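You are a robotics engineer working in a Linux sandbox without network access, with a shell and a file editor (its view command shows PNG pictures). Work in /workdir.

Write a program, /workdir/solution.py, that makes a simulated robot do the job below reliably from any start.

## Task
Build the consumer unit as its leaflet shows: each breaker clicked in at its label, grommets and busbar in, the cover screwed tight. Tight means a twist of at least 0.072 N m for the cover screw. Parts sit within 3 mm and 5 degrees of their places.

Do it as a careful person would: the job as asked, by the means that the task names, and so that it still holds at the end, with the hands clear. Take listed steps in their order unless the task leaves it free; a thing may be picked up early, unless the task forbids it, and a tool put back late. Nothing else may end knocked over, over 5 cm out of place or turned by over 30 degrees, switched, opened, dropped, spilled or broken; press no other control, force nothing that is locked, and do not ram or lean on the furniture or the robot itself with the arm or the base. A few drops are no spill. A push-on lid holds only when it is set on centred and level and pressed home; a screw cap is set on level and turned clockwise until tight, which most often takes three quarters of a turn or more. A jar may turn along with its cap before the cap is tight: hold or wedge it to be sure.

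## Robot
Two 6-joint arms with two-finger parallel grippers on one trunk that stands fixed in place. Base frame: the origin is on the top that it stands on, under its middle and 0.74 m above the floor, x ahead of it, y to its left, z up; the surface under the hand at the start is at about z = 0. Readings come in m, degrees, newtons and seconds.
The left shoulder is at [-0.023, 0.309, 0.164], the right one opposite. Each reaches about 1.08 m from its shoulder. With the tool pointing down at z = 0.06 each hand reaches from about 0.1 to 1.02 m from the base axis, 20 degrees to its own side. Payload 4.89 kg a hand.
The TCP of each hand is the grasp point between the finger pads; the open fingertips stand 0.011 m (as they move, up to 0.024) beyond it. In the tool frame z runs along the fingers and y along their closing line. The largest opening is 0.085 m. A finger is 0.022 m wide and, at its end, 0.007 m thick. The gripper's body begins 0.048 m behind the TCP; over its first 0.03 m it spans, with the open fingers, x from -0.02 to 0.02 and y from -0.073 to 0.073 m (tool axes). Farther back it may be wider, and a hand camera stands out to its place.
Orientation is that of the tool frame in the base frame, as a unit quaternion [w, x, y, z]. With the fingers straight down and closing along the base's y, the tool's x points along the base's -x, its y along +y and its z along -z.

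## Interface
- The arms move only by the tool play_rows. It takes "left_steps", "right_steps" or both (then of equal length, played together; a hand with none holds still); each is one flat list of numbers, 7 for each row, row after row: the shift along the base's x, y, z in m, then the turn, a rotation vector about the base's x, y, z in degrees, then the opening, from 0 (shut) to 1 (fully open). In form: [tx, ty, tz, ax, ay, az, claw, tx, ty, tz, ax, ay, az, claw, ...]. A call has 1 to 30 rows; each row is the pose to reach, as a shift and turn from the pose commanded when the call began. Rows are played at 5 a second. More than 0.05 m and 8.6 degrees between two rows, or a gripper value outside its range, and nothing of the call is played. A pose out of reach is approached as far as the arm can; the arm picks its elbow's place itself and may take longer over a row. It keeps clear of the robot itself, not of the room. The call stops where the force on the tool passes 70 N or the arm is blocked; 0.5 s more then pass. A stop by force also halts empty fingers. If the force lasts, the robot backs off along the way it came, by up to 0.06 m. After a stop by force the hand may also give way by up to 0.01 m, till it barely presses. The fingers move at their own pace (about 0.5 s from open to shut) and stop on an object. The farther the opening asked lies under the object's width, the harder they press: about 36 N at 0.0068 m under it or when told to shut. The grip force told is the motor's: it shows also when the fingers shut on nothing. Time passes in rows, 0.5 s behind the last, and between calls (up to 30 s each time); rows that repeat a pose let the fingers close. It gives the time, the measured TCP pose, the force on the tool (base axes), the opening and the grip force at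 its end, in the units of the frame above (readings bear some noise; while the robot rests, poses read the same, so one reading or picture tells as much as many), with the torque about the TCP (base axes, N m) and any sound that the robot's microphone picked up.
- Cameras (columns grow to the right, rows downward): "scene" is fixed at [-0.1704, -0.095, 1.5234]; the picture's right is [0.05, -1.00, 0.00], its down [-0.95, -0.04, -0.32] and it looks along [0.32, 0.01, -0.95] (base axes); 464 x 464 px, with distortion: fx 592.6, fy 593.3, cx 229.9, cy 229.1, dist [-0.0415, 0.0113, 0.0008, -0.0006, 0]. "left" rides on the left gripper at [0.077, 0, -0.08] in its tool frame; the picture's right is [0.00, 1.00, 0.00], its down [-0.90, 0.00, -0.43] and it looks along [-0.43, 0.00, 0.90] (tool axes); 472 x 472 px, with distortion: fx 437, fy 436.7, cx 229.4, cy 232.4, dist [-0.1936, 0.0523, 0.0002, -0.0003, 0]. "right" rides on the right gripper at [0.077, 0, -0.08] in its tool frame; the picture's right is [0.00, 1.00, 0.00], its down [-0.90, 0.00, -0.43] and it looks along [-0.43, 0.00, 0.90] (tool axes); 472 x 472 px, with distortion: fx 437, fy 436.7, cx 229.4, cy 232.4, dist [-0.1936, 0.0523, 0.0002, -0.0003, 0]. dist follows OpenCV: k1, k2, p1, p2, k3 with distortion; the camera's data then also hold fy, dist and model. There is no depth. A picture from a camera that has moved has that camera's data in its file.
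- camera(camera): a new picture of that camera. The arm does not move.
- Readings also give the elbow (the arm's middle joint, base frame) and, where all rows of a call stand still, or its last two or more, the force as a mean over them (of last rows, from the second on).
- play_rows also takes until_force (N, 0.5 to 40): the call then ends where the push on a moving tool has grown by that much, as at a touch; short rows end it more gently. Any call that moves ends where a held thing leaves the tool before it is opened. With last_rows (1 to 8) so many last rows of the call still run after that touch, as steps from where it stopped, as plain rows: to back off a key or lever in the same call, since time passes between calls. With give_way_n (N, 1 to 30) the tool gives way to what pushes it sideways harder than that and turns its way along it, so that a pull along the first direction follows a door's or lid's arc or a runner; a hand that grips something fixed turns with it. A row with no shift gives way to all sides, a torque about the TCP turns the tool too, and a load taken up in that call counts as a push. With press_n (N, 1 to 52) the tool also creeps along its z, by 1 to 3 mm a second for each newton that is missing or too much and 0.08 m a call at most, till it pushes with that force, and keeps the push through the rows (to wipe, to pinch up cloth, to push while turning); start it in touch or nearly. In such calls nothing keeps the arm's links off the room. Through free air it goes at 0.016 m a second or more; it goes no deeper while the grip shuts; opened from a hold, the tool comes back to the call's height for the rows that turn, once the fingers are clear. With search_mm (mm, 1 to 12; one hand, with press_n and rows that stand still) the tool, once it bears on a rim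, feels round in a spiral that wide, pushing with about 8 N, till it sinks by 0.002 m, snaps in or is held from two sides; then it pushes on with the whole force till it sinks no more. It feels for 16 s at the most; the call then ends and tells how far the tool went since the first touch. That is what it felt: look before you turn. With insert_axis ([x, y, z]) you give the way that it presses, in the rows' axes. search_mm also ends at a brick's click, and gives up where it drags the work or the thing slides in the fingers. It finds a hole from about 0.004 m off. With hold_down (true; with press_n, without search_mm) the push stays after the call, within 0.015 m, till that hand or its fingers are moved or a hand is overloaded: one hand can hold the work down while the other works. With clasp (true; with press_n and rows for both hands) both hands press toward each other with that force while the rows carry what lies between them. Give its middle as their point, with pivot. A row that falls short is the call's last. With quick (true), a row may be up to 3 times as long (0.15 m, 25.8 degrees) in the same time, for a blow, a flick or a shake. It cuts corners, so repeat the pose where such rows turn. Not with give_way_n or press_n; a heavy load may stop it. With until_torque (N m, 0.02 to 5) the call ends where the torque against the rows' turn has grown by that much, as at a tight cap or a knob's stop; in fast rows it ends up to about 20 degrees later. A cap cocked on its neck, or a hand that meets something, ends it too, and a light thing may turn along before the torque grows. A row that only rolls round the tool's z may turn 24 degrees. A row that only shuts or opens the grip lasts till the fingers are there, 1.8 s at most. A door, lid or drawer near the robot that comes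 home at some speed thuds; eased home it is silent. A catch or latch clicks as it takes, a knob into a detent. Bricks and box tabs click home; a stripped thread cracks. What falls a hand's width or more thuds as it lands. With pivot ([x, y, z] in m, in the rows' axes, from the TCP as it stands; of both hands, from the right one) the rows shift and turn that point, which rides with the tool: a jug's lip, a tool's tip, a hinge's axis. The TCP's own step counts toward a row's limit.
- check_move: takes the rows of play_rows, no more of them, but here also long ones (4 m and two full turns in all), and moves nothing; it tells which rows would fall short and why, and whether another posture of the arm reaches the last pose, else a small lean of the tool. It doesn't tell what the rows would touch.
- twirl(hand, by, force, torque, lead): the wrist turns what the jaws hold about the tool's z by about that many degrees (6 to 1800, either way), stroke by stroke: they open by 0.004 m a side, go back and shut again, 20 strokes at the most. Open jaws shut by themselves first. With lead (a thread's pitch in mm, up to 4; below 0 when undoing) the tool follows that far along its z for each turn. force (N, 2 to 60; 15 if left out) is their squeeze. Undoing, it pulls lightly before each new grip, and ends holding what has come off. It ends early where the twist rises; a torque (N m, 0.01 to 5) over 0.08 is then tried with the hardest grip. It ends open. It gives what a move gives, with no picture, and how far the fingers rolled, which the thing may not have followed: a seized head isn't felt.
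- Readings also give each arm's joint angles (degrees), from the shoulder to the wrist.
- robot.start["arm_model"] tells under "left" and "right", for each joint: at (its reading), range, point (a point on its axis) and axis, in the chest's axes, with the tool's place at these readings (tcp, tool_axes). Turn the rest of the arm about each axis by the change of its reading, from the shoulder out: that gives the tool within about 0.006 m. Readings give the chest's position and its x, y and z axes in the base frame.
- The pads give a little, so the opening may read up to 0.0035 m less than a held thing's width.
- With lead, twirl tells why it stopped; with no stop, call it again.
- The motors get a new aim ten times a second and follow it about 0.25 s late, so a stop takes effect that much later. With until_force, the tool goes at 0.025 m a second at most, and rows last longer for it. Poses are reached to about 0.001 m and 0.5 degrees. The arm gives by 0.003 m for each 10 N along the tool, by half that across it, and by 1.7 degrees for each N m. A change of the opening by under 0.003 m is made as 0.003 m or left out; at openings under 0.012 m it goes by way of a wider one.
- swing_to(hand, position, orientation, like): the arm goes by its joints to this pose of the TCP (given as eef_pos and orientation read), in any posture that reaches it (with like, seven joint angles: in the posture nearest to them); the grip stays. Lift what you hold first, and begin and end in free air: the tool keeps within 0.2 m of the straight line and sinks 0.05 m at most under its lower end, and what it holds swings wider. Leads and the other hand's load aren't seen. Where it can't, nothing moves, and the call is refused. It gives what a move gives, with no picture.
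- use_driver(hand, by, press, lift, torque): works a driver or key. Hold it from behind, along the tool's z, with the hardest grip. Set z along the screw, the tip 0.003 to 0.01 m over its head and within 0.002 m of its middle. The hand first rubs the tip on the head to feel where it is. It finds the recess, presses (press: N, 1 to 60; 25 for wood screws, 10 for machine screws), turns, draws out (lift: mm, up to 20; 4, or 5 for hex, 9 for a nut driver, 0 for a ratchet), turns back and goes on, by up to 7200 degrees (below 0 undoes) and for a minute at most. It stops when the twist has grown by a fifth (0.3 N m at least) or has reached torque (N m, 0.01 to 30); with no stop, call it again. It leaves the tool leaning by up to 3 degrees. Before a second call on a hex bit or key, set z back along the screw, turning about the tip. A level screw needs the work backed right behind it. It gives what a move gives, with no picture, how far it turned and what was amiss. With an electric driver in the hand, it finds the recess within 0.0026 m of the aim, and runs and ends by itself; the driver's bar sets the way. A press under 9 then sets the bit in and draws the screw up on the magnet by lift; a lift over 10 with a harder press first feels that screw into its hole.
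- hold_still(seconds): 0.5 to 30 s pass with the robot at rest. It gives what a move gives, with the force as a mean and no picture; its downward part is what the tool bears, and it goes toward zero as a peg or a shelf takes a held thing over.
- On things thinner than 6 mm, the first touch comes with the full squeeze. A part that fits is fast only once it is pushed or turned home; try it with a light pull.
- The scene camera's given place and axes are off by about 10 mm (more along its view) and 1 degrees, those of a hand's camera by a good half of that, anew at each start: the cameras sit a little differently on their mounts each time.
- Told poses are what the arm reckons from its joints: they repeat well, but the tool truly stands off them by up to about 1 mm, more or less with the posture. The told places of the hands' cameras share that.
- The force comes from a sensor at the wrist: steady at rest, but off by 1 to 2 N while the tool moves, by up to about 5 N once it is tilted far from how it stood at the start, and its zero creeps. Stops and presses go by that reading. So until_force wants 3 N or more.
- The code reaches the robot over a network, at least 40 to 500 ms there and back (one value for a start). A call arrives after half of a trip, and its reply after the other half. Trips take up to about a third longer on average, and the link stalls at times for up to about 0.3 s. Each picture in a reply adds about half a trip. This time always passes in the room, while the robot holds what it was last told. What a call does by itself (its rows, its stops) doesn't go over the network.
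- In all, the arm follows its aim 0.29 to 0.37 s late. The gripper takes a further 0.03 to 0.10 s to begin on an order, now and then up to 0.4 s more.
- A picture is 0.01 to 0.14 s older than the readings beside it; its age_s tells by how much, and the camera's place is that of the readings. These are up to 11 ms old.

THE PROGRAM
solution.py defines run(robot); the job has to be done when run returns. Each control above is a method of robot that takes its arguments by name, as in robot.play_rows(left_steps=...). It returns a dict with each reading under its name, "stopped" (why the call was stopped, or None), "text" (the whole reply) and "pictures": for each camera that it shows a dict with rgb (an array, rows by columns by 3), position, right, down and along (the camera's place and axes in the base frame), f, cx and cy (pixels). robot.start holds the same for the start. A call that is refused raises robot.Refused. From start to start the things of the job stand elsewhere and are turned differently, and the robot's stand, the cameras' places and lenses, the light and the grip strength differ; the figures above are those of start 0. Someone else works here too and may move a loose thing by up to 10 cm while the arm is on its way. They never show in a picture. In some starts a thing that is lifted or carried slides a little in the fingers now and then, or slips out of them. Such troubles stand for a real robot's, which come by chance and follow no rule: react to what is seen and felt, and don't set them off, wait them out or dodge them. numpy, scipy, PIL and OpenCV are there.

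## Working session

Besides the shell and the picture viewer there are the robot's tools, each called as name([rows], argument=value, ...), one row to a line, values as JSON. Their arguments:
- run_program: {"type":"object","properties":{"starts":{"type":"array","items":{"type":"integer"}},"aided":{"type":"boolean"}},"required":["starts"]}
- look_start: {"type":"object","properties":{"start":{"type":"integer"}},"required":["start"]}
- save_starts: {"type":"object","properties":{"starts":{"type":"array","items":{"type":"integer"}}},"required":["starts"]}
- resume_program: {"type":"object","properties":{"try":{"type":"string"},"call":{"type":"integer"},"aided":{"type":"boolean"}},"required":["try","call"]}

Start 0 reads:
clock: 0.0
left_eef_pos: [0.4714, -0.0541, 0.279]
left_orientation: [0.0, 0.001, 1.0, 0.001]
left_ft_force: [0.0, 0.0, 0.0]
left_moment: [0.0, 0.0, 0.0]
left_finger_gap: 0.0851
left_gripper_force: 0.1
left_joint angles: [36.8, 17.0, 0.0, 80.2, 97.2, 90.1, 36.7]
left_elbow: [0.1551, 0.3401, 0.5703]
right_eef_pos: [0.3761, -0.4169, 0.3665]
right_orientation: [0.0, 0.002, 1.0, 0.0]
right_ft_force: [0.0, 0.0, 0.0]
right_moment: [0.0, 0.0, 0.0]
right_finger_gap: 0.0851
right_gripper_force: 0.1
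right_joint angles: [-24.5, -28.0, 0.0, 107.8, 79.8, 90.0, -24.4]
right_elbow: [-0.119, -0.331, 0.539]
chest position: [0.0001, -0.0, 0.164]
chest axes: [[1.0, 0.0004, 0.0], [-0.0004, 1.0, 0.0], [0.0, 0.0, 1.0]]
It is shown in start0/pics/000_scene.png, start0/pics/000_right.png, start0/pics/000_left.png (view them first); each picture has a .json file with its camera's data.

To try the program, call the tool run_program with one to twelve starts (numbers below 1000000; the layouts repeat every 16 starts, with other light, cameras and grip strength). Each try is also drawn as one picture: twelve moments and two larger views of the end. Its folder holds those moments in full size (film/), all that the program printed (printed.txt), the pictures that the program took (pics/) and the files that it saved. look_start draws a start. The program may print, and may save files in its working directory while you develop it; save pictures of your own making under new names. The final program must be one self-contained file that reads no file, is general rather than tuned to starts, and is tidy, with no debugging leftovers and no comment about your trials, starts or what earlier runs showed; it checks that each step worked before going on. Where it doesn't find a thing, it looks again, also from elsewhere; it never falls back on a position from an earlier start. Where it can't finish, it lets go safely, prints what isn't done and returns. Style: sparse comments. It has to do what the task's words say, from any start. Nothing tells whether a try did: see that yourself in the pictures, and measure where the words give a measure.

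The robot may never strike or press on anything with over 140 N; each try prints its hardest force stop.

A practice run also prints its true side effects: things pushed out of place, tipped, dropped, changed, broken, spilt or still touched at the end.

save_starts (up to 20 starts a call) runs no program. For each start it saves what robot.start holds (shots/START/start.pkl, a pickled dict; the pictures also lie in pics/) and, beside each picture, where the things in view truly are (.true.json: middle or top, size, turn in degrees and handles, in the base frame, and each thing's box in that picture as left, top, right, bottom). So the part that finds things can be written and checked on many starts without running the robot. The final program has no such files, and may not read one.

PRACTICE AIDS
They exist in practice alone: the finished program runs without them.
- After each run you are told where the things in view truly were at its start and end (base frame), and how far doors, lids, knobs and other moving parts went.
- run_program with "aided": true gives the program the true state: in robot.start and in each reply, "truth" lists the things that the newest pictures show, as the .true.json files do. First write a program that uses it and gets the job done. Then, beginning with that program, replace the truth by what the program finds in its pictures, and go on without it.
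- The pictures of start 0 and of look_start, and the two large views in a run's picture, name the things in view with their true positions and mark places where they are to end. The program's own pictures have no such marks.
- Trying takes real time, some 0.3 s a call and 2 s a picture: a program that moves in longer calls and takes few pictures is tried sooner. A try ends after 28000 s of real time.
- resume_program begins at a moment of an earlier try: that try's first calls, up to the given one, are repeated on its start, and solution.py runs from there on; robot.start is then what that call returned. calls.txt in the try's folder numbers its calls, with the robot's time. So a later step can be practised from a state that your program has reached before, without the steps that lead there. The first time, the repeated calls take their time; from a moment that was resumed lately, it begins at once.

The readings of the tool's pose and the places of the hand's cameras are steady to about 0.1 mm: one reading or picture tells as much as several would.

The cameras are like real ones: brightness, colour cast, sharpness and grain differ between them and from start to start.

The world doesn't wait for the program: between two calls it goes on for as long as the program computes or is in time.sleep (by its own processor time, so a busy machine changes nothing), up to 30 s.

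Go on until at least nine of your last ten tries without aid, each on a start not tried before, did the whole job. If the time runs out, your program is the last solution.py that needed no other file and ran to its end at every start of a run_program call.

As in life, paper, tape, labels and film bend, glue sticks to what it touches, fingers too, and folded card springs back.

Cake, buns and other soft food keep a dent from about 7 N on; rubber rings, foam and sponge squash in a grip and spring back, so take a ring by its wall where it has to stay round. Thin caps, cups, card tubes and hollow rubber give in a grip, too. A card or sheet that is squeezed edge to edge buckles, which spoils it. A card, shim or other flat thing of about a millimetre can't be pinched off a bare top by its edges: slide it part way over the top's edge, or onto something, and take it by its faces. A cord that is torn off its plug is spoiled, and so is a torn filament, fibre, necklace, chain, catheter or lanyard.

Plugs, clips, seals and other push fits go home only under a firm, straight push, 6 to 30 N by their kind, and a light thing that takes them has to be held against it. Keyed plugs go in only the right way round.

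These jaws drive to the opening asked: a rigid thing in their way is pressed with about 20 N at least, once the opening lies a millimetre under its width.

```bash
cd /workdir; ls -laR . | head -50; cat start0/pics/*.json; nproc; python3 --version; pip list 2>/dev/null
```

```text
.:
total 16
drwxr-xr-x  4 agent agent 4096 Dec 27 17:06 .
drwxr-xr-x 22 root  root  4096 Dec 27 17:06 ..
drwxr-xr-x  2 agent agent 4096 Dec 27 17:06 pics
drwxr-xr-x  3 agent agent 4096 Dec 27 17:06 start0

./pics:
total 8
drwxr-xr-x 2 agent agent 4096 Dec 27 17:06 .
drwxr-xr-x 4 agent agent 4096 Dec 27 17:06 ..

./start0:
total 12
drwxr-xr-x 3 agent agent 4096 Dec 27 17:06 .
drwxr-xr-x 4 agent agent 4096 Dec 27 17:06 ..
drwxr-xr-x 2 agent agent 4096 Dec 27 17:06 pics

./start0/pics:
total 932
drwxr-xr-x 2 agent agent   4096 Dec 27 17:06 .
drwxr-xr-x 3 agent agent   4096 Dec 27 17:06 ..
-rw-r--r-- 1 agent agent    274 Jan  1  1970 000_left.json
-rw-r--r-- 1 agent agent 266787 Jan  1  1970 000_left.png
-rw-r--r-- 1 agent agent    274 Jan  1  1970 000_right.json
-rw-r--r-- 1 agent agent 316442 Jan  1  1970 000_right.png
-rw-r--r-- 1 agent agent    276 Jan  1  1970 000_scene.json
-rw-r--r-- 1 agent agent 341375 Jan  1  1970 000_scene.png
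{"position": [0.3932, -0.0536, 0.3582], "right": [0.0009, 1.0, 0.0007], "down": [0.9025, -0.0011, 0.4307], "along": [0.4307, 0.0003, -0.9025], "f": 437.0, "cx": 229.4, "cy": 232.4, "fy": 436.7, "dist": [-0.1936, 0.0523, 0.0002, -0.0003, 0], "model": "radial", "age_s": 0.04}{"position": [0.299, -0.4164, 0.4457], "right": [0.0025, 1.0, -0.001], "down": [0.9027, -0.0018, 0.4302], "along": [0.4302, -0.002, -0.9027], "f": 437.0, "cx": 229.4, "cy": 232.4, "fy": 436.7, "dist": [-0.1936, 0.0523, 0.0002, -0.0003, 0], "model": "radial", "age_s": 0.032}{"position": [-0.1704, -0.095, 1.5234], "right": [0.0474, -0.9989, 0.0], "down": [-0.9473, -0.045, -0.3173], "along": [0.3169, 0.015, -0.9483], "f": 592.6, "cx": 229.9, "cy": 229.1, "fy": 593.3, "dist": [-0.0415, 0.0113, 0.0008, -0.0006, 0], "model": "radial", "age_s": 0.023}2
Python 3.13.15
```

View /workdir/start0/pics/000_scene.png

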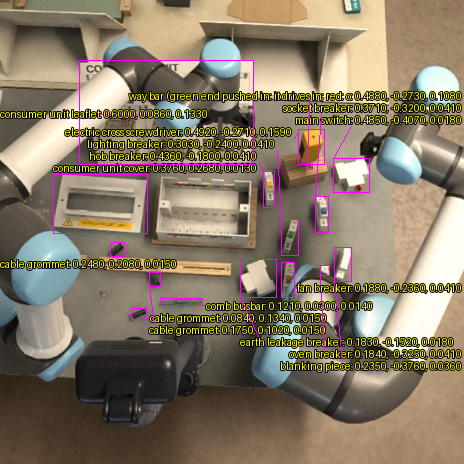

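View /workdir/start0/pics/000_right.png

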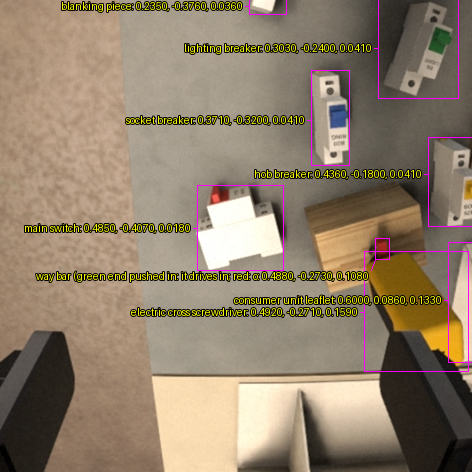

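View /workdir/start0/pics/000_left.png

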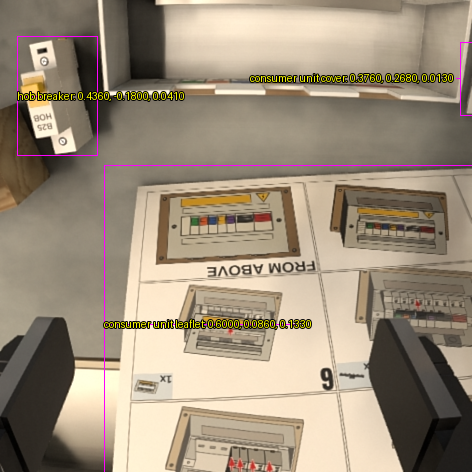

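save_starts(starts=[0,1,2,3,4,5,6,7,8,9,10,11,12,13,14,15])

```text
shots/0: start.pkl, pics/000_scene.true.json, pics/000_right.true.json, pics/000_left.true.json
shots/1: start.pkl, pics/000_scene.true.json, pics/000_right.true.json, pics/000_left.true.json
shots/2: start.pkl, pics/000_scene.true.json, pics/000_right.true.json, pics/000_left.true.json
shots/3: start.pkl, pics/000_scene.true.json, pics/000_right.true.json, pics/000_left.true.json
shots/4: start.pkl, pics/000_scene.true.json, pics/000_right.true.json, pics/000_left.true.json
shots/5: start.pkl, pics/000_scene.true.json, pics/000_right.true.json, pics/000_left.true.json
shots/6: start.pkl, pics/000_scene.true.json, pics/000_right.true.json, pics/000_left.true.json
shots/7: start.pkl, pics/000_scene.true.json, pics/000_right.true.json, pics/000_left.true.json
shots/8: start.pkl, pics/000_scene.true.json, pics/000_right.true.json, pics/000_left.true.json
shots/9: start.pkl, pics/000_scene.true.json, pics/000_right.true.json, pics/000_left.true.json
shots/10: start.pkl, pics/000_scene.true.json, pics/000_right.true.json, pics/000_left.true.json
shots/11: start.pkl, pics/000_scene.true.json, pics/000_right.true.json, pics/000_left.true.json
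shots/12: start.pkl, pics/000_scene.true.json, pics/000_right.true.json, pics/000_left.true.json
shots/13: start.pkl, pics/000_scene.true.json, pics/000_right.true.json, pics/000_left.true.json
shots/14: start.pkl, pics/000_scene.true.json, pics/000_right.true.json, pics/000_left.true.json
shots/15: start.pkl, pics/000_scene.true.json, pics/000_right.true.json, pics/000_left.true.json
```

```bash
cd /workdir; ls shots shots/0 shots/0/pics; cat shots/0/pics/*scene*.true.json; python3 -c "
import numpy, scipy, cv2, PIL
print(numpy.__version__, scipy.__version__, cv2.__version__, PIL.__version__)
"; python3 -c "import matplotlib; print(matplotlib.__version__)"; python3 -c "import torch"; python3 -c "import sklearn"; free -g; which gcc g++ cc
```

```text
shots:
0
1
10
11
12
13
14
15
2
3
4
5
6
7
8
9

shots/0:
pics
start.pkl

shots/0/pics:
000_left.json
000_left.png
000_left.true.json
000_right.json
000_right.png
000_right.true.json
000_scene.json
000_scene.png
000_scene.true.json
{"time_s": 0.0, "things": [{"name": "comb busbar", "centre": [0.121, 0.03, 0.014], "size": [0.106, 0.009, 0.027], "yaw": 97.0, "tilt": 0, "foot_top_z": [0.0, 0.027], "box": [160, 298, 202, 305]}, {"name": "cable grommet", "centre": [0.248, 0.208, 0.015], "size": [0.034, 0.009, 0.031], "yaw": -46.0, "tilt": 0, "foot_top_z": [0.0, 0.031], "box": [110, 242, 124, 256]}, {"name": "cable grommet", "centre": [0.084, 0.134, 0.015], "size": [0.034, 0.009, 0.031], "yaw": -62.0, "tilt": 0, "foot_top_z": [0.0, 0.031], "box": [131, 308, 146, 319]}, {"name": "cable grommet", "centre": [0.175, 0.102, 0.015], "size": [0.034, 0.009, 0.031], "yaw": 36.0, "tilt": 0, "foot_top_z": [0.0, 0.031], "box": [149, 272, 160, 286]}, {"name": "consumer unit cover", "centre": [0.376, 0.268, 0.013], "size": [0.232, 0.15, 0.025],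 "yaw": -92.0, "tilt": 0, "foot_top_z": [0.0, 0.025], "box": [53, 174, 147, 233]}, {"name": "main switch", "centre": [0.485, -0.407, 0.018], "size": [0.036, 0.082, 0.081], "yaw": 166.0, "tilt": 90, "foot_top_z": [0.0, 0.036], "box": [333, 158, 369, 192]}, {"name": "earth leakage breaker", "centre": [0.183, -0.152, 0.018], "size": [0.036, 0.082, 0.081], "yaw": 86.0, "tilt": 90, "foot_top_z": [0.0, 0.036], "box": [240, 259, 276, 297]}, {"name": "oven breaker", "centre": [0.184, -0.325, 0.041], "size": [0.018, 0.082, 0.081], "yaw": -94.0, "tilt": 0, "foot_top_z": [0.0, 0.081], "box": [320, 265, 329, 275]}, {"name": "hob breaker", "centre": [0.436, -0.18, 0.041], "size": [0.018, 0.082, 0.081], "yaw": -83.0, "tilt": 0, "foot_top_z": [0.0, 0.081], "box": [263, 171, 274, 207]}, {"name": "socket breaker", "centre": [0.371, -0.32, 0.041], "size": [0.018, 0.082, 0.081], "yaw": -82.0, "tilt": 0, "foot_top_z": [0.0, 0.081], "box": [315, 196, 328, 232]}, {"name": "fan breaker", "centre": [0.188, -0.236, 0.041], "size": [0.018, 0.082, 0.081], "yaw": -96.0, "tilt": 0, "foot_top_z": [0.0, 0.081], "box": [281, 262, 294, 297]}, {"name": "lighting breaker", "centre": [0.303, -0.24, 0.041], "size": [0.018, 0.082, 0.081], "yaw": -104.0, "tilt": 0, "foot_top_z": [0.0, 0.081], "box": [281, 219, 298, 255]}, {"name": "blanking piece", "centre": [0.235, -0.376, 0.036], "size": [0.018, 0.082, 0.072], "yaw": -106.0, "tilt": 0, "foot_top_z": [0.0, 0.072], "box": [334, 247, 351, 281]}, {"name": "electric cross screwdriver", "centre": [0.492, -0.271, 0.159], "size": [0.042, 0.042, 0.134], "yaw": -72.0, "tilt": 0, "foot_top_z": [0.092, 0.226], "box": [298, 129, 324, 164]}, {"name": "consumer unit leaflet", "centre": [0.6, 0.086, 0.133], "size": [0.42, 0.193, 0.265], "yaw": -86.0, "tilt": 0, "foot_top_z":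 [0.0, 0.265], "box": [79, 60, 253, 164]}, {"name": "way bar (green end pushed in: it drives in; red: o", "centre": [0.488, -0.273, 0.108], "moves": "slides", "axis": [-0.95, -0.31, -0.01], "now": 0.005, "shut_open": [-0.005, 0.005], "box": [307, 163, 312, 169]}]}2.3.5 1.16.1 4.12.0 12.3.0
               total        used        free      shared  buff/cache   available
Mem:               3           0           3           0           0           3
Swap:              0           0           0Traceback (most recent call last):
  File "<string>", line 1, in <module>
    import matplotlib; print(matplotlib.__version__)
    ^^^^^^^^^^^^^^^^^
ModuleNotFoundError: No module named 'matplotlib'
Traceback (most recent call last):
  File "<string>", line 1, in <module>
    import torch
ModuleNotFoundError: No module named 'torch'
Traceback (most recent call last):
  File "<string>", line 1, in <module>
    import sklearn
ModuleNotFoundError: No module named 'sklearn'
which: no gcc in (/usr/local/sbin:/usr/local/bin:/usr/sbin:/usr/bin:/sbin:/bin)
which: no g++ in (/usr/local/sbin:/usr/local/bin:/usr/sbin:/usr/bin:/sbin:/bin)
which: no cc in (/usr/local/sbin:/usr/local/bin:/usr/sbin:/usr/bin:/sbin:/bin)
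```

```bash
cd /workdir; mkdir -p dev v; cat > dev/mont.py <<'E'
import sys, cv2, numpy as np
def mont(files, out, cols=2, scale=1.0, crop=None):
    ims=[]
    for f in files:
        im=cv2.imread(f) if isinstance(f,str) else f
        if crop: im=im[crop[1]:crop[3],crop[0]:crop[2]]
        im=cv2.resize(im,None,fx=scale,fy=scale,interpolation=cv2.INTER_CUBIC if scale>=1 else cv2.INTER_AREA)
        ims.append(im)
    h=max(i.shape[0] for i in ims); w=max(i.shape[1] for i in ims)
    rows=(len(ims)+cols-1)//cols
    M=np.zeros((rows*h,cols*w,3),np.uint8)
    for k,i in enumerate(ims):
        M[k//cols*h:k//cols*h+i.shape[0],k%cols*w:k%cols*w+i.shape[1]]=i
    cv2.imwrite(out,M)
if __name__=='__main__':
    mont(sys.argv[4:],sys.argv[1],int(sys.argv[2]),float(sys.argv[3]))
E
python3 dev/mont.py v/a.png 4 1 shots/{0,1,2,3,4,5,6,7}/pics/000_scene.png; python3 dev/mont.py v/b.png 4 1 shots/{8,9,10,11,12,13,14,15}/pics/000_scene.png
python3 -c "
import pickle
d=pickle.load(open('shots/0/start.pkl','rb'))
for k,v in d.items():
    if k!='pictures': print(k,':',v)
for k,v in d['pictures'].items(): print(k,{a:b for a,b in v.items() if a!='rgb'})
"
```

```text
stopped : None
text : clock: 0.0
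left_eef_pos: [0.4714, -0.0541, 0.279]
left_orientation: [0.0, 0.001, 1.0, 0.001]
left_ft_force: [0.0, 0.0, 0.0]
left_moment: [0.0, 0.0, 0.0]
left_finger_gap: 0.0851
left_gripper_force: 0.1
left_joint angles: [36.8, 17.0, 0.0, 80.2, 97.2, 90.1, 36.7]
left_elbow: [0.1551, 0.3401, 0.5703]
right_eef_pos: [0.3761, -0.4169, 0.3665]
right_orientation: [0.0, 0.002, 1.0, 0.0]
right_ft_force: [0.0, 0.0, 0.0]
right_moment: [0.0, 0.0, 0.0]
right_finger_gap: 0.0851
right_gripper_force: 0.1
right_joint angles: [-24.5, -28.0, 0.0, 107.8, 79.8, 90.0, -24.4]
right_elbow: [-0.119, -0.331, 0.539]
chest position: [0.0001, -0.0, 0.164]
chest axes: [[1.0, 0.0004, 0.0], [-0.0004, 1.0, 0.0], [0.0, 0.0, 1.0]]
clock : 0.0
left_eef_pos : [0.4714, -0.0541, 0.279]
left_orientation : [0.0, 0.001, 1.0, 0.001]
left_ft_force : [0.0, 0.0, 0.0]
left_moment : [0.0, 0.0, 0.0]
left_finger_gap : 0.0851
left_gripper_force : 0.1
left_joint angles : [36.8, 17.0, 0.0, 80.2, 97.2, 90.1, 36.7]
left_elbow : [0.1551, 0.3401, 0.5703]
right_eef_pos : [0.3761, -0.4169, 0.3665]
right_orientation : [0.0, 0.002, 1.0, 0.0]
right_ft_force : [0.0, 0.0, 0.0]
right_moment : [0.0, 0.0, 0.0]
right_finger_gap : 0.0851
right_gripper_force : 0.1
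right_joint angles : [-24.5, -28.0, 0.0, 107.8, 79.8, 90.0, -24.4]
right_elbow : [-0.119, -0.331, 0.539]
chest position : [0.0001, -0.0, 0.164]
chest axes : [[1.0, 0.0004, 0.0], [-0.0004, 1.0, 0.0], [0.0, 0.0, 1.0]]
arm_model : {'left': {'at': [36.77, 17.05, 0.0, 80.19, 97.22, 90.09, 36.68], 'range': [[-170.0, 170.0], [-95.0, 112.0], [0.0, 0.0], [2.0, 164.0], [-66.0, 273.0], [-170.0, 170.0], [-175.0, 175.0]], 'point': [[0.06, 0.42, 0.0], [-0.0226, 0.3095, 0.0], [-0.0226, 0.3095, 0.0], [0.1556, 0.3398, 0.4064], [0.4671, 0.107, 0.357], [0.3911, 0.0053, 0.357], [0.4712, -0.0544, 0.2569]], 'axis': [[0.0, 0.0, -1.0], [0.5987, 0.801, 0.0], [0.0, 0.0, 0.0], [0.5987, 0.801, 0.0], [-0.5987, -0.801, 0.0], [0.801, -0.5987, -0.0003], [-0.0007, -0.0014, 1.0]], 'slides': [False, False, False, False, False, False, False], 'tcp': [0.4713, -0.0542, 0.1149], 'tool_axes': [[-1.0, 0.0016, -0.0007], [0.0016, 1.0, 0.0014], [0.0007, 0.0014, -1.0]]}, 'right': {'at': [-24.54, -28.04, 0.0, 107.84, 79.8, 90.0, -24.35], 'range': [[-170.0, 170.0], [-95.0, 112.0], [0.0, 0.0], [2.0, 164.0], [-66.0, 273.0], [-170.0, 170.0], [-175.0, 175.0]], 'point': [[0.06, -0.42, 0.0], [0.1173, -0.2945, 0.0], [0.1173, -0.2945, 0.0], [-0.1189, -0.3306, 0.3751], [0.2321, -0.4909, 0.4446], [0.2849, -0.3754, 0.4446], [0.3758, -0.4169, 0.3446]], 'axis': [[0.0, 0.0, 1.0], [0.4154, 0.9097, 0.0], [0.0, 0.0, 0.0], [0.4154, 0.9097, 0.0], [-0.4154, -0.9097, 0.0], [-0.9097, 0.4154, 0.0], [0.0, 0.0, -1.0]], 'slides': [False, False, False, False, False, False, False], 'tcp': [0.3758, -0.4169, 0.2025], 'tool_axes': [[-1.0, 0.0033, 0.0], [0.0033, 1.0, 0.0], [0.0, 0.0, -1.0]]}}
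scene {'position': array([-0.1704, -0.095 ,  1.5234]), 'right': array([ 0.0474, -0.9989,  0.    ]), 'down': array([-0.9473, -0.045 , -0.3173]), 'along': array([ 0.3169,  0.015 , -0.9483]), 'f': 592.6, 'cx': 229.9, 'cy': 229.1, 'fy': 593.3, 'dist': array([-0.0415,  0.0113,  0.0008, -0.0006,  0.    ]), 'model': 'radial', 'age_s': 0.023}
right {'position': array([ 0.299 , -0.4164,  0.4457]), 'right': array([ 0.0025,  1.    , -0.001 ]), 'down': array([ 0.9027, -0.0018,  0.4302]), 'along': array([ 0.4302, -0.002 , -0.9027]), 'f': 437.0, 'cx': 229.4, 'cy': 232.4, 'fy': 436.7, 'dist': array([-0.1936,  0.0523,  0.0002, -0.0003,  0.    ]), 'model': 'radial', 'age_s': 0.032}
left {'position': array([ 0.3932, -0.0536,  0.3582]), 'right': array([9.e-04, 1.e+00, 7.e-04]), 'down': array([ 0.9025, -0.0011,  0.4307]), 'along': array([ 4.307e-01,  3.000e-04, -9.025e-01]), 'f': 437.0, 'cx': 229.4, 'cy': 232.4, 'fy': 436.7, 'dist': array([-0.1936,  0.0523,  0.0002, -0.0003,  0.    ]), 'model': 'radial', 'age_s': 0.04}
```

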